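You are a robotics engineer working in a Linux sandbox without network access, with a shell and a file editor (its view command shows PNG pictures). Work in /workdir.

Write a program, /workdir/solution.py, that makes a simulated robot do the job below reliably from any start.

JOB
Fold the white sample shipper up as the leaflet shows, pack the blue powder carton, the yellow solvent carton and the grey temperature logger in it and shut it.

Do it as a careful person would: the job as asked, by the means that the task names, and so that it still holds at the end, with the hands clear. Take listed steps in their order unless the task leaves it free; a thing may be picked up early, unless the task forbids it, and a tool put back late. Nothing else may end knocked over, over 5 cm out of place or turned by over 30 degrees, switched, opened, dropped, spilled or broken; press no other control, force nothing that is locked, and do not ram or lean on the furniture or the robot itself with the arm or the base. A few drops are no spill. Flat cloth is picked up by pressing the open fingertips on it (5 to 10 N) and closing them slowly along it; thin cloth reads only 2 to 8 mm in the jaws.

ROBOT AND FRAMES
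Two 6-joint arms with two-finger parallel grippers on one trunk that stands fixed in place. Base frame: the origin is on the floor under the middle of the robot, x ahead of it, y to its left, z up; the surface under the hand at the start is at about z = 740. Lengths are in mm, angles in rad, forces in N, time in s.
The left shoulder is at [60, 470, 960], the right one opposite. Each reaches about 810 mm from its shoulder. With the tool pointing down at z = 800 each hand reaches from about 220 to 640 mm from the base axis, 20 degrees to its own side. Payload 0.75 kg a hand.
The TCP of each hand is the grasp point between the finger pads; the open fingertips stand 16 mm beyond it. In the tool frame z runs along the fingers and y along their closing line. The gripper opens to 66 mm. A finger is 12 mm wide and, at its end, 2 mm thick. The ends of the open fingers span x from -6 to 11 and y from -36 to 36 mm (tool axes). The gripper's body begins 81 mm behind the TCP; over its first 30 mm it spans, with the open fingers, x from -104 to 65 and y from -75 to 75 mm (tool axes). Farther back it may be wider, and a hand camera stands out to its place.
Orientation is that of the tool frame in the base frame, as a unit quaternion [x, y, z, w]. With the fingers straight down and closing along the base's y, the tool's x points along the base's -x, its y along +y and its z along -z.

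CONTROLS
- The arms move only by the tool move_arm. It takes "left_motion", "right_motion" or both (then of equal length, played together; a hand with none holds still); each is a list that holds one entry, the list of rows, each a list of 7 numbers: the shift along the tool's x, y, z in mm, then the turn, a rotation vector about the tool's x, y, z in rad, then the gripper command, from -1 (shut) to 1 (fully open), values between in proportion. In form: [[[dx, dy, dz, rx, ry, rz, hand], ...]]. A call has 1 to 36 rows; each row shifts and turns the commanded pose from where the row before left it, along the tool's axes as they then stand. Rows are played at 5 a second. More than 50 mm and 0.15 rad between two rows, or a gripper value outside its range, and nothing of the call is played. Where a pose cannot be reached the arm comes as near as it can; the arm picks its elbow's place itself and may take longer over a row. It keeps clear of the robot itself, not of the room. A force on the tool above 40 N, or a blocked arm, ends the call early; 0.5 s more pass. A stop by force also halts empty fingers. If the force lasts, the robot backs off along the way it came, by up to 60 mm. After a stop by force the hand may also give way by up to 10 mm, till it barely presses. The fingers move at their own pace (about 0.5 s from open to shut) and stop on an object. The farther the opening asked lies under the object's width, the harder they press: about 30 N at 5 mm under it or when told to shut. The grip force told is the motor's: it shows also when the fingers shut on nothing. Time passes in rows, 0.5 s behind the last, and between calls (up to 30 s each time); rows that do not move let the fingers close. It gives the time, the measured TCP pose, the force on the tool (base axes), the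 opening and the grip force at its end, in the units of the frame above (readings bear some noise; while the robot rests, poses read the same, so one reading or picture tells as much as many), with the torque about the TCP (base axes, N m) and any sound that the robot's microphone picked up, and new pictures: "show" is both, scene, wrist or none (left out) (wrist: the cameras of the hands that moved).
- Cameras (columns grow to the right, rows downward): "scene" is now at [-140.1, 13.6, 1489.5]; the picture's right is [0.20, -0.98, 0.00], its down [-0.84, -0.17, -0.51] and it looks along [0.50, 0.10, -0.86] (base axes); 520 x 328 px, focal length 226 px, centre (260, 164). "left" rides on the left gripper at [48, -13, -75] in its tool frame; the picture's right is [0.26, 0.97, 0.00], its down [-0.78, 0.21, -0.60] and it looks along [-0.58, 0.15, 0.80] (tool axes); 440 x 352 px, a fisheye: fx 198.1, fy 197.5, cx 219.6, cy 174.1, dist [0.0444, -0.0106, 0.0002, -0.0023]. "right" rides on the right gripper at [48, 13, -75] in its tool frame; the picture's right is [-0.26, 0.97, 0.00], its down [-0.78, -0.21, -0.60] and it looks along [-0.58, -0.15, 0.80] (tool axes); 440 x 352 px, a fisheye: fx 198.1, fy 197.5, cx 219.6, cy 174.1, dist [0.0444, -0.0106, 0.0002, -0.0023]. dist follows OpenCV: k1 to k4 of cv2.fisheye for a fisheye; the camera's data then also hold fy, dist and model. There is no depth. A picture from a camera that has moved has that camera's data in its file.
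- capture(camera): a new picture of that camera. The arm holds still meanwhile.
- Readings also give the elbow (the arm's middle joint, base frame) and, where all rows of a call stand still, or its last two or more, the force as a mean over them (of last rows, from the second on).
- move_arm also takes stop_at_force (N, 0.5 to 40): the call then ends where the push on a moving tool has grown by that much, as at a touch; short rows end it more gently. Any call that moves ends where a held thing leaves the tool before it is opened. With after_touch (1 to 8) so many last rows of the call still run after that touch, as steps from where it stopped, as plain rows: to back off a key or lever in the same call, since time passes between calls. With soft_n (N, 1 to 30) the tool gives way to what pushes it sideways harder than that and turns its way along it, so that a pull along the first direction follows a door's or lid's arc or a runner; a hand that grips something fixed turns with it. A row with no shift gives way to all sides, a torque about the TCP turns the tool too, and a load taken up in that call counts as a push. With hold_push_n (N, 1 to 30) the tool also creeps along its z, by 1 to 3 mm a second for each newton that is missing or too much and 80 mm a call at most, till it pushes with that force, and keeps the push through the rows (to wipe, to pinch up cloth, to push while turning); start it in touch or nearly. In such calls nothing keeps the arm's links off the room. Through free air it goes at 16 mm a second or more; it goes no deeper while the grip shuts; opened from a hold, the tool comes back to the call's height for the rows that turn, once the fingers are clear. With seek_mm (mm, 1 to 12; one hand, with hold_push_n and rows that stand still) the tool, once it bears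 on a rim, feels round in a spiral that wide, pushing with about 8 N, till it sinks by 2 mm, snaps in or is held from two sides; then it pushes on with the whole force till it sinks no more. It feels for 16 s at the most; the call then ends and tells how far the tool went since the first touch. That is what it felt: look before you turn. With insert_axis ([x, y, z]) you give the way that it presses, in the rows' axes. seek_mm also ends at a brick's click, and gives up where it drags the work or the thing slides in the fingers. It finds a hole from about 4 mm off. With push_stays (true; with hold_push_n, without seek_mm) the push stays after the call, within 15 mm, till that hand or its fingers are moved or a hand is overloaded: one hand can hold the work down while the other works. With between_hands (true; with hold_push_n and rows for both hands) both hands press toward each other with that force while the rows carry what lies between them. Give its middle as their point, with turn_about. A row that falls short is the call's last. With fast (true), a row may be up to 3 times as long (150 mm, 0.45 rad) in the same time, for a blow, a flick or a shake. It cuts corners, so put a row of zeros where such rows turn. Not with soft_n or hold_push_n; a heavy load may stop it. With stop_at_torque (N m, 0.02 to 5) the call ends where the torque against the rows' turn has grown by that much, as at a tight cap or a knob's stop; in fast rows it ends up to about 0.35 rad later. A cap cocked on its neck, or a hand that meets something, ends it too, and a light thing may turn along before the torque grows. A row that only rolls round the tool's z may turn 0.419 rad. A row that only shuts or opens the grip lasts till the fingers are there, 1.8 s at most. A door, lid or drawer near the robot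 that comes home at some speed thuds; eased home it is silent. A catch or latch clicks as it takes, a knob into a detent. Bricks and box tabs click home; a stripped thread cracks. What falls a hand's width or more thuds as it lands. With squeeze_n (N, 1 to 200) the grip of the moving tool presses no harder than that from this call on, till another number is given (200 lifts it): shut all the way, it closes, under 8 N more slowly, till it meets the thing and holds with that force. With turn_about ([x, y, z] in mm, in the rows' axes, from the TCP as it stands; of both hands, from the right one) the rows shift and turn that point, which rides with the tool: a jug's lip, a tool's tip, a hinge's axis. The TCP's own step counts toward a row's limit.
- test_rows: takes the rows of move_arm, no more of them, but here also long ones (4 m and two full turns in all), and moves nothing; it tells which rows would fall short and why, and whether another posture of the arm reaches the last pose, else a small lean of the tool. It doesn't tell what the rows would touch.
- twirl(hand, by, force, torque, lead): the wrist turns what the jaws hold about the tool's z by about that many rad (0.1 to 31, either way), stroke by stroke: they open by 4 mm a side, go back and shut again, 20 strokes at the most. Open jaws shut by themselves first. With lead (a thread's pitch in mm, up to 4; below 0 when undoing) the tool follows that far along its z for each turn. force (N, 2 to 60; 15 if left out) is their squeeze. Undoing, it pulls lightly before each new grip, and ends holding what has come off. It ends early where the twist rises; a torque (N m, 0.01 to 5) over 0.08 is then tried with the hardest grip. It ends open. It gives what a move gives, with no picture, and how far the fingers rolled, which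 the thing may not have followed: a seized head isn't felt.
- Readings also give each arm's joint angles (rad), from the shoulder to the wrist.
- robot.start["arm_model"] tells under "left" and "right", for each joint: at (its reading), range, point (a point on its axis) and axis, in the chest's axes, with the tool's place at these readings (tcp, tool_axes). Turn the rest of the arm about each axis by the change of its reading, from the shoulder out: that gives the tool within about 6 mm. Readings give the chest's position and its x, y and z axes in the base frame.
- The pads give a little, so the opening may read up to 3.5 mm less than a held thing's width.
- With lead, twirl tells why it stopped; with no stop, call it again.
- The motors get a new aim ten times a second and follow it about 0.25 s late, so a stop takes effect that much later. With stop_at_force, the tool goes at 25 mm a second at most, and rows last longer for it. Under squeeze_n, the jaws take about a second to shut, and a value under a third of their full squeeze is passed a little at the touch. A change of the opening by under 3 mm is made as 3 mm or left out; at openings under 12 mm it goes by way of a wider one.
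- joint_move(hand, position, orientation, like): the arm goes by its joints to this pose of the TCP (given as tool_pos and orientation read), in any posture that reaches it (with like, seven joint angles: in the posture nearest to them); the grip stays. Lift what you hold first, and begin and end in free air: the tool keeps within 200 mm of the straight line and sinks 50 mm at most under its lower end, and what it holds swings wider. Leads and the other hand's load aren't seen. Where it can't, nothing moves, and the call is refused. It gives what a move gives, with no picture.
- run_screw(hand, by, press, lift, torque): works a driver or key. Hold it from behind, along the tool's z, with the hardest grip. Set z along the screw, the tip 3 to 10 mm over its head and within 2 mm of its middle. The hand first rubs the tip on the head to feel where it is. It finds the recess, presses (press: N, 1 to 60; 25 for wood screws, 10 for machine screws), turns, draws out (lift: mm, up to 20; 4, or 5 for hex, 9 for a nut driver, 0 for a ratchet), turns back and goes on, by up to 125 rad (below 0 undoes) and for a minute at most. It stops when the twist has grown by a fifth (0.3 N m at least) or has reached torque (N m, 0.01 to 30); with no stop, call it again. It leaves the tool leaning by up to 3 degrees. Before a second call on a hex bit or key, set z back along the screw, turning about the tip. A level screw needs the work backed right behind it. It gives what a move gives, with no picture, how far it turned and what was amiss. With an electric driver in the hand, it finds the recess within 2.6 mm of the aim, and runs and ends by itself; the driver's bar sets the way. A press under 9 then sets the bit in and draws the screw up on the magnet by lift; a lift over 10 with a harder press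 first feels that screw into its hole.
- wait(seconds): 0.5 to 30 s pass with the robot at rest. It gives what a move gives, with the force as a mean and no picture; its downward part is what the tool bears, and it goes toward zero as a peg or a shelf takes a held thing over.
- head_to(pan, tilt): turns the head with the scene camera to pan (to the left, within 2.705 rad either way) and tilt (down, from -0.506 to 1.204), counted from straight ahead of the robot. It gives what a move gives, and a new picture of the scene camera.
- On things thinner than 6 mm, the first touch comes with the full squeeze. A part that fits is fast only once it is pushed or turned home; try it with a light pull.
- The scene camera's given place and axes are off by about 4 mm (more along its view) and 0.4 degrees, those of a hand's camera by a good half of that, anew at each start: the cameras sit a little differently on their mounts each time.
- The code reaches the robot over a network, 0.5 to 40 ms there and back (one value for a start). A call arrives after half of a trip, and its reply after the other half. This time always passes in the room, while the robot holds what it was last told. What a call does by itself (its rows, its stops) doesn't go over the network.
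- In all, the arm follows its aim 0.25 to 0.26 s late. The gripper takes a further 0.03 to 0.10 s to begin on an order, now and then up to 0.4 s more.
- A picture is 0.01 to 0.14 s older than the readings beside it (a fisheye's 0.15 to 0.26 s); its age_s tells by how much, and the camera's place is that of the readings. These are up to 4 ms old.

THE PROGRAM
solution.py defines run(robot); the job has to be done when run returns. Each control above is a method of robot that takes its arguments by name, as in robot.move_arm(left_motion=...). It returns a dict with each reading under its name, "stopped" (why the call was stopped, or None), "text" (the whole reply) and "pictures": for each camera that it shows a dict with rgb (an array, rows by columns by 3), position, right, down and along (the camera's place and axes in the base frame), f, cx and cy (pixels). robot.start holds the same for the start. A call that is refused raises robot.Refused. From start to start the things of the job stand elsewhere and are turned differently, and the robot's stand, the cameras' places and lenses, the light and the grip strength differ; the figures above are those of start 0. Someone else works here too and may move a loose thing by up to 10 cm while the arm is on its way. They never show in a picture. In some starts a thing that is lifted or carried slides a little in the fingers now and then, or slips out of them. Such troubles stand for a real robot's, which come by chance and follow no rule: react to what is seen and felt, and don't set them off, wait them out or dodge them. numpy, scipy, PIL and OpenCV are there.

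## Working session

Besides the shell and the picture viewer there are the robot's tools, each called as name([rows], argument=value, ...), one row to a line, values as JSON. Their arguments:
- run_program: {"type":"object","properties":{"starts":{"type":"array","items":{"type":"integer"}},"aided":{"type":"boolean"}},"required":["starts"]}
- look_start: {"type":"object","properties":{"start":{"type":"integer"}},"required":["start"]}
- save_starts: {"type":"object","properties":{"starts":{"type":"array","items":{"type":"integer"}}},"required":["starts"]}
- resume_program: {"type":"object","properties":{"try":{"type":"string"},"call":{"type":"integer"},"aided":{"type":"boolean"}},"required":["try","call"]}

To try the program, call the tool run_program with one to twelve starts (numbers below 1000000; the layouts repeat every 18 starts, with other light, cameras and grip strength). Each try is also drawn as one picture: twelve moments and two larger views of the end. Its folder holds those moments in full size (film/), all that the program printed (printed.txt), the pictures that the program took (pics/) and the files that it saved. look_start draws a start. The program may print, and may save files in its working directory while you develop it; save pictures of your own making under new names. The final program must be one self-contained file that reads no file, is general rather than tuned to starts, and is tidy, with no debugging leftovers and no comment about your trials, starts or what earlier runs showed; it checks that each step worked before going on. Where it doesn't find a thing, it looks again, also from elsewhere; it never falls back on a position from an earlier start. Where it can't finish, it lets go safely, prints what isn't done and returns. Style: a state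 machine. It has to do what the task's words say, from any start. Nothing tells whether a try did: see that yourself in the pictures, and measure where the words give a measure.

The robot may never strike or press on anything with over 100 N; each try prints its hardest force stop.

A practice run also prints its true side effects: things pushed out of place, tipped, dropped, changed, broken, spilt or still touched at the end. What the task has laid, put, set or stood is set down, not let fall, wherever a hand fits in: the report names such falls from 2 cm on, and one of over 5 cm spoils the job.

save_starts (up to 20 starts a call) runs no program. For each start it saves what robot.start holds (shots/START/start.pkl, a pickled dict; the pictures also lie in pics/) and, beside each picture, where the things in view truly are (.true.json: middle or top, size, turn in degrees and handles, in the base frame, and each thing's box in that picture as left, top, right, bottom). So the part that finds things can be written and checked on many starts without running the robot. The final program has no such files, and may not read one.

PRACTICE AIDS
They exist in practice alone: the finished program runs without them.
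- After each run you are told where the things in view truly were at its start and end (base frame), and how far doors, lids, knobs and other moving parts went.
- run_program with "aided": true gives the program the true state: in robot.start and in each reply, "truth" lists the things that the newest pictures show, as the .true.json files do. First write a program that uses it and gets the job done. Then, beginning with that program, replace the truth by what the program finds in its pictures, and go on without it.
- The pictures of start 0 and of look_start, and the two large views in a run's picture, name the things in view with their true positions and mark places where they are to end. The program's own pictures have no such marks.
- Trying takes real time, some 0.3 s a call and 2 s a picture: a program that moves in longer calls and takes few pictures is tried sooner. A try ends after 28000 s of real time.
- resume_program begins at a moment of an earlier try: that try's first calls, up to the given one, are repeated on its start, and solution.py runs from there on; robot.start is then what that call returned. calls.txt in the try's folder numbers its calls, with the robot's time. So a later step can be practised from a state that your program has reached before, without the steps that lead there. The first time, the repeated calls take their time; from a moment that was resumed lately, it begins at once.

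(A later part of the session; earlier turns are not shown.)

run_program(starts=[0], aided=true)

```text
start 0: the program ran to its end; ended at 134 s after 52 calls; force stops 0; side effects: none; picture: runs/039_start0/film.png
truly, at the start (base frame, mm): white sample shipper middle [362.0, 279.0, 741.0], turned 6.0 degrees; blue powder carton middle [318.0, -79.0, 755.0], turned 115.0 degrees; white sample shipper inside top [362.0, 281.0, 743.0], turned 6.0 degrees; yellow solvent carton middle [312.0, 22.0, 755.0], turned 53.0 degrees; grey temperature logger middle [233.0, -63.0, 749.0], turned 54.0 degrees; white sample shipper inner wall middle [375.0, 149.0, 741.0], turned to 0.0 degrees (shut 90.0, open 0.0); white sample shipper left front ear middle [263.0, 186.0, 741.0], turned to -0.0 degrees (shut 90.0, open 0.0); white sample shipper wall top middle [372.0, 174.0, 741.0], turned to -0.0 degrees (shut 90.0, open 0.0); white sample shipper front wall middle [370.0, 198.0, 741.0], turned to -0.0 degrees (shut 90.0, open 0.0); white sample shipper right back ear middle [462.0, 369.0, 741.0], turned to 0.0 degrees (shut 90.0, open 0.0); white sample shipper right lid wing middle [444.0, 446.0, 741.0], turned to 0.0 degrees (shut 90.0, open 0.0); white sample shipper back wall middle [354.0, 359.0, 741.0], turned to -0.0 degrees (shut 90.0, open 0.0); white sample shipper right side middle [470.0, 289.0, 741.0], turned to 0.0 degrees (shut 90.0, open 0.0); white sample shipper lid middle [347.0, 434.0, 741.0], turned to -0.0 degrees (shut 90.0, open 0.0); white sample shipper left side middle [254.0, 268.0, 741.0], turned to 0.0 degrees (shut 90.0, open 0.0); white sample shipper lid flap middle [340.0, 505.0, 741.0], turned to 0.0 degrees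 (shut 90.0, open 0.0)
truly, at the end (base frame, mm): white sample shipper middle [362.0, 279.0, 741.0], turned 6.0 degrees; blue powder carton middle [313.0, -253.0, 755.0], turned 179.0 degrees; white sample shipper inside top [362.0, 281.0, 743.0], turned 6.0 degrees; yellow solvent carton middle [312.0, 22.0, 755.0], turned 53.0 degrees; grey temperature logger middle [233.0, -63.0, 749.0], turned 54.0 degrees; white sample shipper left front ear middle [263.0, 186.0, 741.0], turned to -0.0 degrees (shut 90.0, open 0.0); white sample shipper inner wall middle [375.0, 149.0, 741.0], turned to 0.0 degrees (shut 90.0, open 0.0); white sample shipper wall top middle [372.0, 174.0, 741.0], turned to -0.0 degrees (shut 90.0, open 0.0); white sample shipper lid middle [347.0, 434.0, 741.0], turned to -0.0 degrees (shut 90.0, open 0.0); white sample shipper left lid wing middle [249.0, 428.0, 741.0], turned to 0.0 degrees (shut 90.0, open 0.0); white sample shipper lid flap middle [340.0, 505.0, 741.0], turned to 0.0 degrees (shut 90.0, open 0.0); white sample shipper back wall middle [354.0, 359.0, 741.0], turned to -0.0 degrees (shut 90.0, open 0.0); white sample shipper front wall middle [370.0, 198.0, 741.0], turned to -0.0 degrees (shut 90.0, open 0.0); white sample shipper left back ear middle [247.0, 348.0, 741.0], turned to 0.0 degrees (shut 90.0, open 0.0); white sample shipper right lid wing middle [444.0, 446.0, 741.0], turned to 0.0 degrees (shut 90.0, open 0.0); white sample shipper right back ear middle [462.0, 369.0, 741.0], turned to 0.0 degrees (shut 90.0, open 0.0)
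truly, parts that move: white sample shipper inner wall turns from 90 (shut) to 0 (open) degrees: 0 at the start, 0 to 0 on the way, 0 at the end; white sample shipper left front ear turns from 90 (shut) to 0 (open) degrees: -0 at the start, -0 to -0 on the way, -0 at the end; white sample shipper wall top turns from 90 (shut) to 0 (open) degrees: -0 at the start, -0 to -0 on the way, -0 at the end; white sample shipper front wall turns from 90 (shut) to 0 (open) degrees: -0 at the start, -0 to -0 on the way, -0 at the end; white sample shipper right back ear turns from 90 (shut) to 0 (open) degrees: 0 at the start, 0 to 0 on the way, 0 at the end; white sample shipper right lid wing turns from 90 (shut) to 0 (open) degrees: 0 at the start, 0 to 0 on the way, 0 at the end; white sample shipper back wall turns from 90 (shut) to 0 (open) degrees: -0 at the start, -0 to -0 on the way, -0 at the end; white sample shipper right side turns from 90 (shut) to 0 (open) degrees: 0 at the start, 0 to 0 on the way, 0 at the end
== 0 SURVEY t=0 real=0
3 survey.find_box 188-0 at 362 279 6 err 7 1 -0 
== 3 CALIBRATE t=5 real=7
12 calibrate_arms.calibrate 178-0 at 362 279 6 err 7 -0 -0 
12 cal 696-0 at 362 279 6 err -7 8 0  [-0.  -0.2  0.5 -3.   2.4  0.5] [-0.4 -0.5  0.5  4.2 -0.4  2.1]
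== 12 CLEAR t=41 real=33
13 items logg 227 -56 51 (err -6 7 -3) blue 314 -67 117 (err -4 12 2) yell 310 30 54 (err -2 8 1)
14 match 0.68 blue 311 -71 114 (err -7 8 -1)
== 18 CLEAR t=60 real=48
19 items logg 227 -56 51 (err -6 7 -3) blue 307 -242 177 (err -6 11 -2) yell 309 29 54 (err -3 7 1)
20 match 0.44 logg 230 -56 54 (err -3 7 0)
20 SETBACK [('clear', 1403), ('run', 1313)]
Setback while moving the items out of the way: the logger is not where it was.
26 recover.find_box 184-0 at 362 279 6 err -5 7 0 
== 26 CLEAR t=77 real=61
27 items logg 227 -56 51 (err -6 7 -3) blue 307 -242 177 (err -6 11 -2) yell 309 30 54 (err -3 8 1)
28 match 0.45 logg 230 -56 54 (err -3 7 0)
28 SETBACK [('clear', 1403), ('run', 1313)]
Setback while moving the items out of the way: the logger is not where it was.
34 recover.find_box 185-0 at 362 279 6 err -6 7 0 
== 34 CLEAR t=94 real=73
35 items logg 227 -56 51 (err -6 7 -3) blue 306 -241 177 (err -7 12 -2) yell 309 29 54 (err -3 7 1)
36 match 0.42 logg 230 -56 54 (err -3 7 0)
36 SETBACK [('clear', 1403), ('run', 1313)]
Setback while moving the items out of the way: the logger is not where it was.
42 recover.find_box 184-0 at 362 279 6 err -6 7 0 
== 42 CLEAR t=111 real=85
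43 items logg 227 -56 51 (err -6 7 -3) blue 307 -242 177 (err -6 11 -2) yell 309 30 54 (err -3 8 1)
44 match 0.43 logg 230 -56 54 (err -3 7 0)
44 SETBACK [('clear', 1403), ('run', 1313)]
Setback while moving the items out of the way: the logger is not where it was.
50 recover.find_box 185-0 at 362 279 6 err -7 7 0 
== 50 CLEAR t=128 real=97
51 items logg 227 -56 51 (err -6 7 -3) blue 307 -242 177 (err -6 11 -2) yell 309 29 54 (err -3 7 1)
52 match 0.44 logg 230 -56 54 (err -3 7 0)
52 SETBACK [('clear', 1403), ('run', 1313)]
the logger is not where it was
halted
END t=134 real=102 at 362 279 6 err -7 7 0
```

```bash
cd /workdir && ls && cat b.sh && wc -l fin/* harness.py && cat fin/a_geo.py fin/b_vis.py
```

```text
b.sh
calfit.py
clear.py
dry.py
dry2.py
e1.py
e10.py
e11.py
e12.py
e13.py
e14.py
e15.py
e1b.py
e2.py
e3.py
e4.py
e5.py
e6.py
e7.py
e8.py
e9.py
fast.py
fin
flatfit.py
fric.py
fric2.py
fric3.py
harness.py
lay.py
m.sh
mk.sh
mont.py
p1.py
p2.py
pics
plan.py
refine.py
runs
shots
solution.py
src
start0
t1.py
t2.py
t3.py
t4.py
t5.py
t6.py
tmp
tv.py
vis.py
#!/bin/bash
# ./b.sh            -> final program ; ./b.sh "OPTS" -> practice build with harness
cd /workdir; : > solution.py
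for f in fin/[a-f]_*.py; do [ -s solution.py ] && printf '\n\n' >> solution.py; cat $f >> solution.py; done
if [ -n "$1" ]; then printf '\n\nOPT = dict(%s)\n' "$1" >> solution.py; cat harness.py >> solution.py; fi
python3 -c "import ast;ast.parse(open('solution.py').read())" && wc -l solution.py
  282 fin/a_geo.py
  406 fin/b_vis.py
  260 fin/c_arm.py
  174 fin/d_cell.py
  194 fin/e_ops.py
  420 fin/f_job.py
  102 harness.py
 1838 total
"""Fold the sample shipper, pack the two cartons and the logger in it and shut it.

Lengths are in mm, angles in degrees and forces in N. The box frame has its origin under the
middle of the shipper's base, x along the long side and y toward the lid.
"""
import collections
import copy
import enum
import functools
import itertools

import cv2
import numpy as np
from scipy.spatial import ConvexHull
from scipy.spatial.transform import Rotation

TABLE = 740.0
CARD = 2.9
UP = np.array([0.0, 0.0, 1.0])
RAD = np.pi / 180


# ---------------------------------------------------------------------------- geometry

def sin(angle):
    return np.sin(angle * RAD)


def cos(angle):
    return np.cos(angle * RAD)


def bearing(vector):
    return np.arctan2(vector[1], vector[0]) / RAD


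def wrap(angle, period=360):
    return (angle + period / 2) % period - period / 2


def level(angle):
    """The horizontal unit vector with this bearing."""
    return np.array([cos(angle), sin(angle), 0.0])


def unit(vectors):
    return vectors / (np.linalg.norm(vectors, axis=-1, keepdims=True) + 1e-9)


def rot(vector):
    """Rotation matrix of a rotation vector."""
    return cv2.Rodrigues(np.asarray(vector, float) * RAD)[0]


def rotvec(matrix):
    return Rotation.from_matrix(matrix).as_rotvec() / RAD


def rx(angle):
    return rot([angle, 0, 0])


def ry(angle):
    return rot([0, angle, 0])


def rz(angle):
    return rot([0, 0, angle])


class Pose:
    """A rigid transform; `pose @ x` applies it to another pose or to points."""

    def __init__(self, p=(0, 0, 0), R=np.eye(3)):
        self.p, self.R = np.array(p, float), R

    def __matmul__(self, other):
        if isinstance(other, Pose):
            return Pose(self @ other.p, self.R @ other.R)
        return np.asarray(other, float) @ self.R.T + self.p

    def inverse(self):
        return Pose(-self.p @ self.R, self.R.T)

    def shifted(self, shift):
        return Pose(self.p + shift, self.R)

    def toward(self, other, part):
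        turn = rotvec(self.R.T @ other.R)
        return Pose(self.p + (other.p - self.p) * part, self.R @ rot(turn * part))

    def distance(self, other):
        """Length of the shift and size of the turn that lead to the other pose."""
        return np.linalg.norm(other.p - self.p), np.linalg.norm(rotvec(self.R.T @ other.R))


def about(point, R):
    """The turn R about a point."""
    return Pose(point - R @ np.asarray(point, float), R)


def on_table(x, y, yaw):
    return Pose((x, y, TABLE), rz(yaw))


# ---------------------------------------------------------------------------- kinematics

SIGN = {'left': -1.0, 'right': 1.0}
JOINT_LOW = np.array([-173.0, -102.0, 29.0, -173.0, 8.0, -173.0])
JOINT_HIGH = np.array([173.0, 68.3, 176.0, 173.0, 124.0, 173.0])
UPPER_ARM, FOREARM, HAND = np.array([60.0, 0.0, 300.0]), 300.0, 199.7


def shoulder(side):
    return np.array([60.0, -470.0 * SIGN[side], 960.0])


def chain(side, q):
    """The tool's pose, the joints' axes and a point on each axis."""
    sign, origin = SIGN[side], shoulder(side)
    waist = rz(sign * q[0])
    upper = waist @ ry(q[1])
    lower = upper @ ry(q[2])
    rolled = lower @ rz(sign * q[3])
    bent = rolled @ ry(q[4])
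    elbow = origin + upper @ UPPER_ARM
    wrist = elbow + lower[:, 2] * FOREARM
    axes = np.array([sign * UP, waist[:, 1], waist[:, 1], sign * lower[:, 2], rolled[:, 1], sign * bent[:, 2]])
    tool = Pose(wrist + bent[:, 2] * HAND, bent @ rz(sign * q[5]))
    return tool, axes, np.array([origin, origin, elbow, wrist, wrist, wrist])


def forward(side, q):
    return chain(side, q)[0]


def inverse(side, tool):
    """Joint angles with the elbow up, or None where the wrist is too far away."""
    sign, upper = SIGN[side], np.linalg.norm(UPPER_ARM)
    wrist = tool.p - tool.R[:, 2] * HAND - shoulder(side)
    bend_cos = (wrist @ wrist - upper ** 2 - FOREARM ** 2) / (2 * upper * FOREARM)
    if abs(bend_cos) > 1:
        return None
    bend, crank = np.arccos(bend_cos) / RAD, bearing(UPPER_ARM[::-2])
    lift = bearing([wrist[2], np.hypot(*wrist[:2])]) - bearing([upper + FOREARM * bend_cos, FOREARM * sin(bend)])
    rest = (rz(bearing(wrist)) @ ry(lift + bend)).T @ tool.R
    return np.array([sign * bearing(wrist), lift - crank, bend + crank, sign * bearing(rest[:, 2]),
                     np.arccos(np.clip(rest[2, 2], -1, 1)) / RAD, sign * bearing([-rest[2, 0], rest[2, 1]])])


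def read_tool(reply, side):
    return Pose(reply[side + '_tool_pos'], Rotation.from_quat(reply[side + '_orientation']).as_matrix())


# ---------------------------------------------------------------------------- the things

def symmetric(half):
    return half + mirrored(half)


def mirrored(outline):
    return [(-x, y) for x, y in outline[::-1]]


SIDE = [(86.5, -55.7), (130, -55.7), (130, 55.7), (86.5, 55.7)]
FRONT_EAR = [(90, -111), (118.5, -111), (128.1, -91.7), (128.1, -55.6), (90, -55.6)]
BACK_EAR = [(90, 55.8), (128.1, 55.8), (128.1, 85.4), (118.2, 105.6), (90, 105.6)]
WING = [(81.9, 108.2), (91.4, 110.7), (98.1, 116.1), (106.6, 126.7), (117.5, 146.5), (117.5, 189.7), (81.9, 203.2)]
INNER_WALL = [(31, -149.9), (32, -152.9), (63, -152.9), (64, -149.9), (81.4, -149.9), (84.2, -108.8)]

# panel: its parent, a point on its crease, the way it points when flat, its outline when flat
SHIPPER = {
    'base': (None, (0, 0), (0, 0), symmetric([(86.5, -59), (86.5, 59)])),
    'left side': ('base', (-86.5, 0), (-1, 0), mirrored(SIDE)),
    'right side': ('base', (86.5, 0), (1, 0), SIDE),
    'left front ear': ('left side', (0, -55.6), (0, -1), mirrored(FRONT_EAR)),
    'right front ear': ('right side', (0, -55.6), (0, -1), FRONT_EAR),
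    'left back ear': ('left side', (0, 55.8), (0, 1), mirrored(BACK_EAR)),
    'right back ear': ('right side', (0, 55.8), (0, 1), BACK_EAR),
    'front wall': ('base', (0, -59), (0, -1), symmetric([(88.3, -102), (88.3, -59)])),
    'wall top': ('front wall', (0, -102), (0, -1), symmetric([(84.5, -108.8), (84.5, -102)])),
    'inner wall': ('wall top', (0, -108.8), (0, -1), symmetric(INNER_WALL)),
    'back wall': ('base', (0, 59), (0, 1), symmetric([(87, 59), (87, 102.2)])),
    'lid': ('back wall', (0, 102.2), (0, 1), symmetric([(83, 102.2), (83, 210.2)])),
    'left wing': ('lid', (-81.9, 0), (-1, 0), mirrored(WING)),
    'right wing': ('lid', (81.9, 0), (1, 0), WING),
    'flap': ('lid', (0, 210.2), (0, 1), symmetric([(77.7, 210.2), (65.9, 244.9)])),
}
BLANK_MIDDLE = np.array([0.0, 46.0, 0.0])
ITEM_SIZES = {'logger': (62, 34, 18), 'blue carton': (58, 32, 31), 'yellow carton': (58, 32, 31)}


class Body:
    """A tree of hinged flat panels on the table; `state` holds x, y, yaw and the hinge angles."""

    def __init__(self, name, panels, thickness):
        self.name, self.panels, self.thickness = name, panels, thickness
        self.hinges = [panel for panel in panels if panels[panel][0]]
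        self.state = dict.fromkeys(['x', 'y', 'yaw'] + self.hinges, 0.0)
        self.doubt = dict.fromkeys(self.state, 0.05)
        self.rims = {panel: self._rim(panel) for panel in panels}
        self.stencils = {panel: self._stencil(panel) for panel in panels}

    def _rim(self, panel, spacing=5):
        """Points along a panel's outline, its direction there, and whether it is a cut edge."""
        outline = np.array([(x, y, 0) for x, y in self.panels[panel][3]], float)
        points, ways = [], []
        for start, end in zip(outline, np.roll(outline, -1, 0)):
            count = int(np.linalg.norm(end - start) / spacing)
            points += [start + (end - start) * (k + 0.5) / count for k in range(count)]
            ways += [unit(end - start)] * count
        points, cut = np.array(points), np.ones(len(points), bool)
        for hinge in self.hinges:
            parent, point, way, _ = self.panels[hinge]
            if panel in (hinge, parent):
                cut &= abs((points[:, :2] - point) @ way) > 1.5
        return points, np.array(ways), cut

    def _stencil(self, panel):
        """The panel as a mask with one pixel to the mm, and the place of its first pixel."""
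        outline = np.array(self.panels[panel][3], float)
        corner = outline.min(0) - 2
        mask = np.zeros((np.ptp(outline, axis=0)[::-1] + 5).astype(int), np.uint8)
        cv2.fillPoly(mask, [((outline - corner) * 8).astype(np.int32)], 1, shift=3)
        return mask.astype(np.float32), corner

    def __getitem__(self, key):
        return self.state[key]

    def copy(self):
        twin = copy.copy(self)
        twin.state, twin.doubt = dict(self.state), dict(self.doubt)
        return twin

    def expect(self, values, doubt):
        """Take these values as the best guess, with a standard deviation."""
        self.state.update(values)
        self.doubt.update(dict.fromkeys(values, doubt))

    def loosen(self, keys, slack):
        for key in keys:
            self.doubt[key] = np.hypot(self.doubt[key], slack)

    @property
    def pose(self):
        return on_table(self['x'], self['y'], self['yaw'])

    def crease(self, panel):
        """A point and the axis of a panel's hinge when flat."""
        _, point, way, _ = self.panels[panel]
        return np.array([*point, self.thickness / 2]), np.array([way[1], -way[0], 0.0])

    def frames(self, changes=None):
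        """For each panel, the transform from the flat blank to the robot's base frame."""
        state = {**self.state, **(changes or {})}
        frames = {}
        for panel, (parent, *_) in self.panels.items():
            if parent is None:
                frames[panel] = on_table(state['x'], state['y'], state['yaw'])
            else:
                point, axis = self.crease(panel)
                frames[panel] = frames[parent] @ about(point, rot(axis * state[panel]))
        return frames

    def carries(self, hinge, panel):
        return panel is not None and (panel == hinge or self.carries(hinge, self.panels[panel][0]))

    def points(self, changes=None):
        """Points all over the panels, in the base frame."""
        frames, clouds = self.frames(changes), []
        for panel, (mask, corner) in self.stencils.items():
            rim, inside = self.rims[panel][0], np.argwhere(mask[6::12, 6::12])[:, ::-1] * 12 + 6 + corner
            top = np.vstack([rim, np.c_[inside, np.zeros(len(inside))]]) + UP * self.thickness
            clouds.append(frames[panel] @ np.vstack([rim, top]))
        return np.vstack(clouds)


def make_item(name):
    length, width, height = ITEM_SIZES[name]
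    outline = symmetric([(length / 2, -width / 2), (length / 2, width / 2)])
    return Body(name, {'base': (None, (0, 0), (0, 0), outline)}, height)

# ---------------------------------------------------------------------------- pictures

BRIGHT, DIM, DARK = 2, 1, 0
MAP_STEP = 4.0
MAP_X, MAP_Y = np.arange(40, 960, MAP_STEP), np.arange(-640, 760, MAP_STEP)
MAP_POINTS = np.stack([*np.meshgrid(MAP_X, MAP_Y, indexing='ij'), np.full((len(MAP_X), len(MAP_Y)), TABLE)], -1)


def sample(image, pixels):
    """Bilinear lookup at (column, row) positions; zero outside the image."""
    flat = pixels.reshape(len(pixels), -1, 2).astype(np.float32)
    return cv2.remap(image, flat[..., 0], flat[..., 1], cv2.INTER_LINEAR).reshape(pixels.shape[:-1] + image.shape[2:])


def map_pixels(points):
    return (points[..., 1::-1] - [MAP_Y[0], MAP_X[0]]) / MAP_STEP


def ramp(values, low, high):
    return np.clip((values - low) / (high - low), 0, 1).astype(np.float32)


def picture_pose(picture):
    axes = np.array([picture['right'], picture['down'], picture['along']], float).T
    return Pose(picture['position'], Rotation.from_matrix(axes).as_matrix())


class View:
    """One picture, with soft masks for the teal table, white card, and blue and yellow print."""

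    def __init__(self, camera, picture, mount):
        self.camera = camera
        self.focal = np.array([picture['f'], picture.get('fy', picture['f'])])
        self.centre = np.array([picture['cx'], picture['cy']]) - (0 if 'dist' in picture else 0.5)
        self.fisheye = picture.get('dist')
        self.read = self.pose = picture_pose(picture)
        self.joints = None if mount is None else inverse(camera, self.read @ mount.inverse())
        self.jitter = np.zeros(6)
        self.rgb = np.asarray(picture['rgb'], np.float32)
        self.light = self.rgb @ np.float32([0.6, 0.2, 0.2])
        self._classify()

    def _classify(self):
        smooth = cv2.GaussianBlur(self.rgb, (0, 0), 0.5 if self.fisheye is None else 1.0) + 4
        red, green, blue = np.moveaxis(smooth, -1, 0)
        cyan, cold = np.log(green / red), np.log(blue / green)
        likely = (cyan > 0.17) & (cyan < 0.9) & (abs(cold) < 0.25) & (green > 50)
        on_work_area = self.project(MAP_POINTS[60:140, 95:280].reshape(-1, 3)).round().astype(int)
        on_work_area = on_work_area[((on_work_area >= 0) & (on_work_area < red.shape[::-1])).all(1)]
        area = np.zeros(red.shape, np.uint8)
        area[on_work_area[:, 1], on_work_area[:, 0]] = 1
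        likely &= cv2.dilate(area, np.ones((5, 5), np.uint8)) > 0
        if likely.sum() < 300:
            self.table = self.card = self.blue = self.yellow = np.zeros(red.shape, np.float32)
            return
        likely &= green > 0.65 * np.percentile(green[likely], 80)
        colour = np.median(smooth[likely], axis=0)
        tint = np.log(colour[1] / colour[0])
        cyan, cold = cyan / tint, cold - np.log(colour[2] / colour[1])
        self.blue, self.yellow = ramp(cold, 0.12, 0.25) * ramp(blue / colour[2], 0.5, 0.7), ramp(-cold, 0.25, 0.5)
        self.yellow *= ramp(red / colour[0], 0.8, 1.2)
        self.table = ramp(cyan, 0.5, 0.8) * ramp(abs(cold), 0.2, 0.1) * ramp(green / colour[1], 0.4, 0.55)
        self.card = ramp(cyan, 0.7, 0.45) * ramp(red / colour[0], 1.1, 1.4)

    def project(self, points):
        local = (points - self.pose.p) @ self.pose.R
        across = np.hypot(local[..., 0], local[..., 1]) + 1e-9
        angle = np.minimum(np.arctan2(across, local[..., 2]), 1.45)
        if self.fisheye is None:
< truncated lines 419-479 >
...HT) & cut
        points = near + step * (rim_width * rising)[:, None]
        pixels = view.project(points)
        along = unit(view.project(points + ways) - pixels)
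        across = np.stack([along[:, 1], -along[:, 0]], 1)
        across *= (np.sign(((view.project(points + step) - pixels) * across).sum(1)) * (1 - 2 * rising))[:, None]
        keep = seen & (falling | rising) & ((pixels > 3) & (pixels < np.array(view.rgb.shape[1::-1]) - 4)).all(1)
        self.points, self.pixels, self.across, self.panels = points[keep], pixels[keep], across[keep], panels[keep]
        self.free, self.rim_width = free[keep], rim_width[keep]

    def find_edges(self, view, reach):
        """How far from each point the bright card ends, and where such an edge shows at all."""
        steps = np.arange(-reach - 3, reach + 3.1, 0.5)
        line = self.pixels[:, None] + steps[:, None] * self.across[:, None]
        along = self.across[:, None, ::-1] * [1, -1]
        before, light, after = (sample(view.light, line + shift * along) for shift in (-1, 0, 1))
        light = (before + 2 * light + after) / 4
        drop, sideways = light[:, 4:-8] - light[:, 8:-4], abs(before - after)[:, 6:-6]
        beyond = sample(view.table, line[:, 6:-6] + (self.rim_width[:, None, None] + 2.5) * self.across[:, None])
        valid = np.where(self.free[:, None], beyond > 0.5, reach <= 3) & (sample(view.card, line[:, 3:-9]) > 0.5)
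        merit = drop * valid * (drop > 2 * sideways) * (1 - 0.5 * (steps[6:-6] / (reach + 1)) ** 2)
        best = np.clip(merit.argmax(1), 1, merit.shape[1] - 2)
        rows = np.arange(len(best))
        before, peak, after = (drop[rows, best + k] for k in (-1, 0, 1))
        found = (merit[rows, best] > 15) & (peak >= 0.9 * np.maximum(before, after))
        fine = np.clip(0.5 * (before - after) / np.minimum(before - 2 * peak + after, -1e-3), -1, 1)
        return steps[6:-6][best] + 0.5 * fine, found

    def agreement(self, view):
        """Counts of free edge points with card inside and table outside, and with table on both sides."""
        if not self.free.any():
            return 0.0, 0.0
        gap = 1.5 if view.fisheye is None else 4
        inner = (self.pixels - gap * self.across)[self.free]
        outside = sample(view.table, (self.pixels + (gap + self.rim_width[:, None]) * self.across)[self.free])
        return sample(view.card, inner) @ outside, sample(view.table, inner) @ outside


class Eyes:
    """Fits bodies to pictures, and learns how the joints and cameras are off their readings.

    The errors of a camera are six joint offsets, its shift and turn on the mount, and the
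    number of pixels by which bright card bleeds over an edge.
    """

    HAND_DOUBT = [1.2, 1.2, 1.2, 1.8, 1.8, 1.8, 1.5, 1.5, 3.0, 0.25, 0.25, 0.25, 0.4]
    SCENE_DOUBT = [1e-3] * 6 + [4, 4, 6, 0.4, 0.4, 0.4, 0.3]
    JITTER = np.array([0.5, 0.5, 0.5, 0.12, 0.12, 0.12])
    BLOCKS = {'left': slice(0, 13), 'right': slice(13, 26), 'scene': slice(26, 39)}

    def __init__(self, start):
        self.errors = np.zeros(39)
        self.cov = np.diag(np.square(2 * self.HAND_DOUBT + self.SCENE_DOUBT))
        self.mounts = {side: read_tool(start, side).inverse() @ picture_pose(start['pictures'][side]) for side in SIGN}

    def joint_offsets(self, side):
        return self.errors[self.BLOCKS[side]][:6].copy()

    def view(self, camera, picture):
        view = View(camera, picture, self.mounts.get(camera))
        self._place(view, self.errors)
        return view

    def _place(self, view, errors):
        """Set the view's pose, and give the camera's twist for each error and each jitter."""
        own, pose, twists = errors[self.BLOCKS[view.camera]], view.read, np.zeros((18, 6))
        if view.joints is not None:
            tool, axes, origins = chain(view.camera, view.joints + own[:6])
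            pose = tool @ self.mounts[view.camera]
            twists[:6] = np.hstack([np.cross(origins, axes), axes]) * RAD
        pose = pose @ Pose(own[6:9], rot(own[9:12]))
        view.pose = Pose(pose.p + view.jitter[:3], rot(view.jitter[3:]) @ pose.R)
        for first, axes in ((6, pose.R.T), (12, np.eye(3))):
            twists[first:first + 3, :3] = axes
            twists[first + 3:first + 6] = np.hstack([np.cross(view.pose.p, axes), axes]) * RAD
        return twists

    @staticmethod
    def _body_slopes(body, wrenches, panels):
        """How the outline's points move outward with each entry of the body's state."""
        frames = body.frames()
        turn = lambda point, axis: wrenches @ np.r_[np.cross(point, axis), axis] * RAD
        slopes = [wrenches[:, 0], wrenches[:, 1], turn(body.pose.p, UP)]
        for hinge in body.hinges:
            point, axis = body.crease(hinge)
            carried = np.array([body.carries(hinge, panel) for panel in body.panels])
            slopes.append(turn(frames[hinge] @ point, frames[hinge].R @ axis) * carried[panels])
        return np.stack(slopes, 1)

    def fit(self, body, views, reaches=(10, 6, 3, 2, 2), learn=False):
        """Adjust the body's state to the edges in the views, and count the edge points that match.

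        With `learn`, the errors of joints and cameras found on the way are kept.
        """
        keys, size = list(body.state), len(body.state)
        prior = np.r_[self.errors, [body[key] for key in keys], np.zeros(6 * len(views))]
        guess = np.r_[prior[:39 + size], np.ravel([view.jitter for view in views])]
        stiffness = np.diag(np.r_[np.ones(39), list(body.doubt.values()), np.tile(self.JITTER, len(views))] ** -2.0)
        stiffness[:39, :39] = np.linalg.inv(self.cov)
        for reach in reaches:
            rows, misses, noise, spread = [np.zeros((0, len(guess)))], [[]], [[]], [[]]
            for number, view in enumerate(views):
                twists = self._place(view, guess)
                outline = Outline(view, body)
                if not len(outline.points):
                    continue
                pixels = max(1.5, reach / 2) if view.fisheye is None else reach
                offsets, found = outline.find_edges(view, pixels)
                points, across = outline.points[found], outline.across[found]
                slope = np.stack([((view.project(points + step) - outline.pixels[found]) * across).sum(1)
                                  for step in np.eye(3) * 0.1], 1) / 0.1
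                wrenches = np.hstack([slope, np.cross(points, slope)])
                block, own = self.BLOCKS[view.camera], 39 + size + 6 * number
                row = np.zeros((len(points), len(guess)))
                row[:, block] = np.c_[-wrenches @ twists[:12].T, np.ones(len(points))]
                row[:, 39:39 + size] = self._body_slopes(body, wrenches, outline.panels[found])
                row[:, own:own + 6] = -wrenches @ twists[12:].T
                rows.append(row)
                misses.append(offsets[found] - guess[block][12])
                noise.append(np.hypot(0.6, 0.8 * np.linalg.norm(slope, axis=1)))
                spread.append(np.full(len(points), pixels / 4))
            rows, misses, noise, spread = (np.concatenate(part) for part in (rows, misses, noise, spread))
            step = np.zeros(len(guess))
            for tolerance in (3, 1.5, 1, 1):
                weight = 1 / (1 + ((misses - rows @ step) / (tolerance * np.maximum(spread, noise / 2))) ** 2) / noise ** 2
                normal = stiffness + rows.T @ (rows * weight[:, None])
                step = np.linalg.solve(normal, rows.T @ (weight * misses) + stiffness @ (prior - guess))
            guess += step
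            body.state.update(zip(keys, guess[39:]))
            for view, jitter in zip(views, guess[39 + size:].reshape(-1, 6)):
                view.jitter = jitter.copy()
        cov = np.linalg.inv(normal)
        body.doubt.update(zip(keys, np.sqrt(np.diag(cov)[39:])))
        for view in views:
            self._place(view, guess)
        if learn:
            self.errors, self.cov = guess[:39], cov[:39, :39]
        return int((abs(misses - rows @ step) < noise).sum())

    def learn_height(self, side, slopes, miss):
        """Take in that a fingertip which touches a known surface reads `miss` too low."""
        row = np.zeros(39)
        row[self.BLOCKS[side]][:6] = slopes
        gain = self.cov @ row / (row @ self.cov @ row + 0.7 ** 2)
        self.errors = self.errors + gain * miss
        self.cov = self.cov - np.outer(gain, row @ self.cov)


def search(view, body, yaws, shifts):
    """Score the body's silhouette for these yaws and shifts on the table; best (score, x, y, yaw) first."""
    card, table = (cv2.GaussianBlur(view.from_above(mask), (0, 0), 0.8) for mask in (view.card, view.table))
    results = []
    for yaw in yaws:
        outline = Outline(view, body, {'yaw': yaw})
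        chosen = np.flatnonzero(outline.free)[::2]
        if len(chosen) < 5:
            continue
        spots = view.shadow(outline.points[chosen])
        ahead = np.stack([((view.project(spots + step) - outline.pixels[chosen]) * outline.across[chosen]).sum(1)
                          for step in np.eye(3)], 1) * [1, 1, 0]
        inner, outer = (map_pixels(spots + way * 8 * unit(ahead)) + shifts[:, None, ::-1] / MAP_STEP for way in (-1, 1))
        scores = (sample(card, inner) * sample(table, outer) - 0.7 * sample(table, inner)).sum(1)
        results.append((scores.max(), *(shifts[scores.argmax()] + [body['x'], body['y']]), yaw))
    return sorted(results, reverse=True)


def align(view, body):
    """Shift a hand camera's view so that it roughly agrees with the body; tell whether it shows the body."""
    found = search(view, body, body['yaw'] + np.arange(-8, 9, 2), grid(48, 4))
    if not found or found[0][0] < 12:
        return False
    _, x, y, yaw = found[0]
    moved = body.pose @ (on_table(x, y, yaw).inverse() @ view.pose.p)
    view.jitter = np.r_[moved - view.pose.p, 0, 0, body['yaw'] - yaw]
    return True


def grid(reach, step):
    line = np.arange(-reach, reach + 0.1, step)
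    return np.array(list(itertools.product(line, line)))


def mask_of(points, margin=0):
    """The convex hull of points as a mask on the map of the table, grown by a margin."""
    mask = np.zeros(MAP_POINTS.shape[:2], np.uint8)
    hull = cv2.convexHull(map_pixels(points).round().astype(np.int32))
    cv2.fillConvexPoly(mask, hull, 1)
    cv2.polylines(mask, [hull], True, 1, 1 + 2 * round(margin / MAP_STEP))
    return mask > 0


def footprint(view, body, margin):
    """The part of the table's map that a body hides."""
    frames = body.frames()
    return np.any([mask_of(view.shadow(frames[panel] @ rim), margin) for panel, (rim, _, _) in body.rims.items()], 0)


def blobs(mask):
    """The connected parts of a mask, largest first."""
    count, labels, stats, _ = cv2.connectedComponentsWithStats(mask.astype(np.uint8))
    return [labels == k for k in sorted(range(1, count), key=lambda k: -stats[k, 4])[:12]]


def grown(mask, cells):
    return cv2.dilate(mask.astype(np.uint8), np.ones((2 * cells + 1,) * 2, np.uint8)) > 0


class Table:
    """The table top as the scene camera shows it, and what stands at its back."""

    def __init__(self, view, blank):
        covered = footprint(view, blank, 8)
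        teal = view.from_above(view.table) > 0.7
        top = blobs(grown(~grown(~teal, 2), 2) | covered)[0]
        self.edge = cv2.convexHull(MAP_POINTS[top & ~covered][:, :2].astype(np.float32))
        self.front = self.edge[:, 0, 0].min()
        white = (view.from_above(view.card) > 0.5) & ~covered & (MAP_POINTS[..., 0] > 480)
        standing = sum((blob for blob in blobs(white) if blob.sum() > 500), np.zeros_like(white)) > 0
        foot = MAP_POINTS[standing & grown(top, 2)][::3]
        self.back = foot[abs(foot[:, 1] - 50) < 250, 0].min(initial=self.front + 420)
        self.wall = (foot[:, None] + np.outer(np.arange(0, 300, 30), [0.15, 0, 1])).reshape(-1, 3)

    def margin(self, point):
        """How far inside the table's visible edge a point lies."""
        return cv2.pointPolygonTest(self.edge, (float(point[0]), float(point[1])), True)


def item_colour(view, name):
    return {'blue carton': view.blue, 'yellow carton': view.yellow}.get(name, view.card)


def match_item(view, item, reach):
    """Set the item to its best place within reach of its present one; give the share of it that shows."""
    step, half = 1.5, 70 + reach
    line = np.arange(-half, half + 0.1, step)
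    middle = view.shadow(item.pose @ (UP * item.thickness))
    pixels = view.project(middle + np.stack([*np.meshgrid(line, line), np.zeros((len(line),) * 2)], -1))
    own = item_colour(view, item.name)
    others = sum(colour for colour in (view.blue, view.yellow) if colour is not own)
    evidence = sample(np.maximum(own, 0.8 * view.card * (1 - others)) - view.table - others, pixels)
    outline = np.array([(x, y, 0) for x, y in item.panels['base'][3]])
    results = []
    for yaw in np.arange(0, 180, 3):
        top, bottom = (view.shadow(on_table(item['x'], item['y'], yaw) @ (outline + UP * z)) for z in (item.thickness, 0))
        template = np.zeros((len(line) - 2 * int(reach / step),) * 2, np.float32)
        for corners, weight in ((np.vstack([top, bottom]), 0.3), (top, 1.0)):
            spots = ((corners - middle)[:, :2] / step + (len(template) - 1) / 2) * 8
            cv2.fillConvexPoly(template, cv2.convexHull(spots.astype(np.int32)), weight, shift=3)
        scores = cv2.GaussianBlur(cv2.matchTemplate(evidence, template, cv2.TM_CCORR), (0, 0), 1)
        _, score, _, place = cv2.minMaxLoc(scores)
        results.append((score, *((np.array(place) - (len(scores) - 1) / 2) * step), yaw, score / template.sum()))
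    results = np.array(results)
    results[:, 0] += np.roll(results[:, 0], 1) + np.roll(results[:, 0], -1)
    _, dx, dy, yaw, share = results[results[:, 0].argmax()]
    scale = 1 - item.thickness / (view.pose.p[2] - TABLE)
    item.state.update(x=item['x'] + dx * scale, y=item['y'] + dy * scale, yaw=yaw)
    return share


def find_item(view, item, table, box):
    """Look for an item anywhere on the table; tell whether it was found."""
    mask = view.from_above(item_colour(view, item.name)) > 0.5
    if item.name == 'logger':
        mask &= ~grown(view.from_above(np.maximum(view.blue, view.yellow)) > 0.5, 4)
        mask &= ~footprint(view, box, 6)
    teal = view.from_above(view.table)
    best = (0.4, None)
    for blob in blobs(grown(mask, 1)):
        middle = MAP_POINTS[blob].mean(0)
        surround = teal[grown(blob, 4) & ~grown(blob, 2)].mean()
        if 40 < blob.sum() < 600 and table.margin(middle) > -70 and surround > 0.2:
            middle += (view.pose.p - middle) * item.thickness / (view.pose.p[2] - TABLE)
            item.state.update(x=middle[0], y=middle[1])
            best = max(best, (match_item(view, item, 24), dict(item.state)), key=lambda entry: entry[0])
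    item.state.update(best[1] or {})
    return best[1] is not None
```

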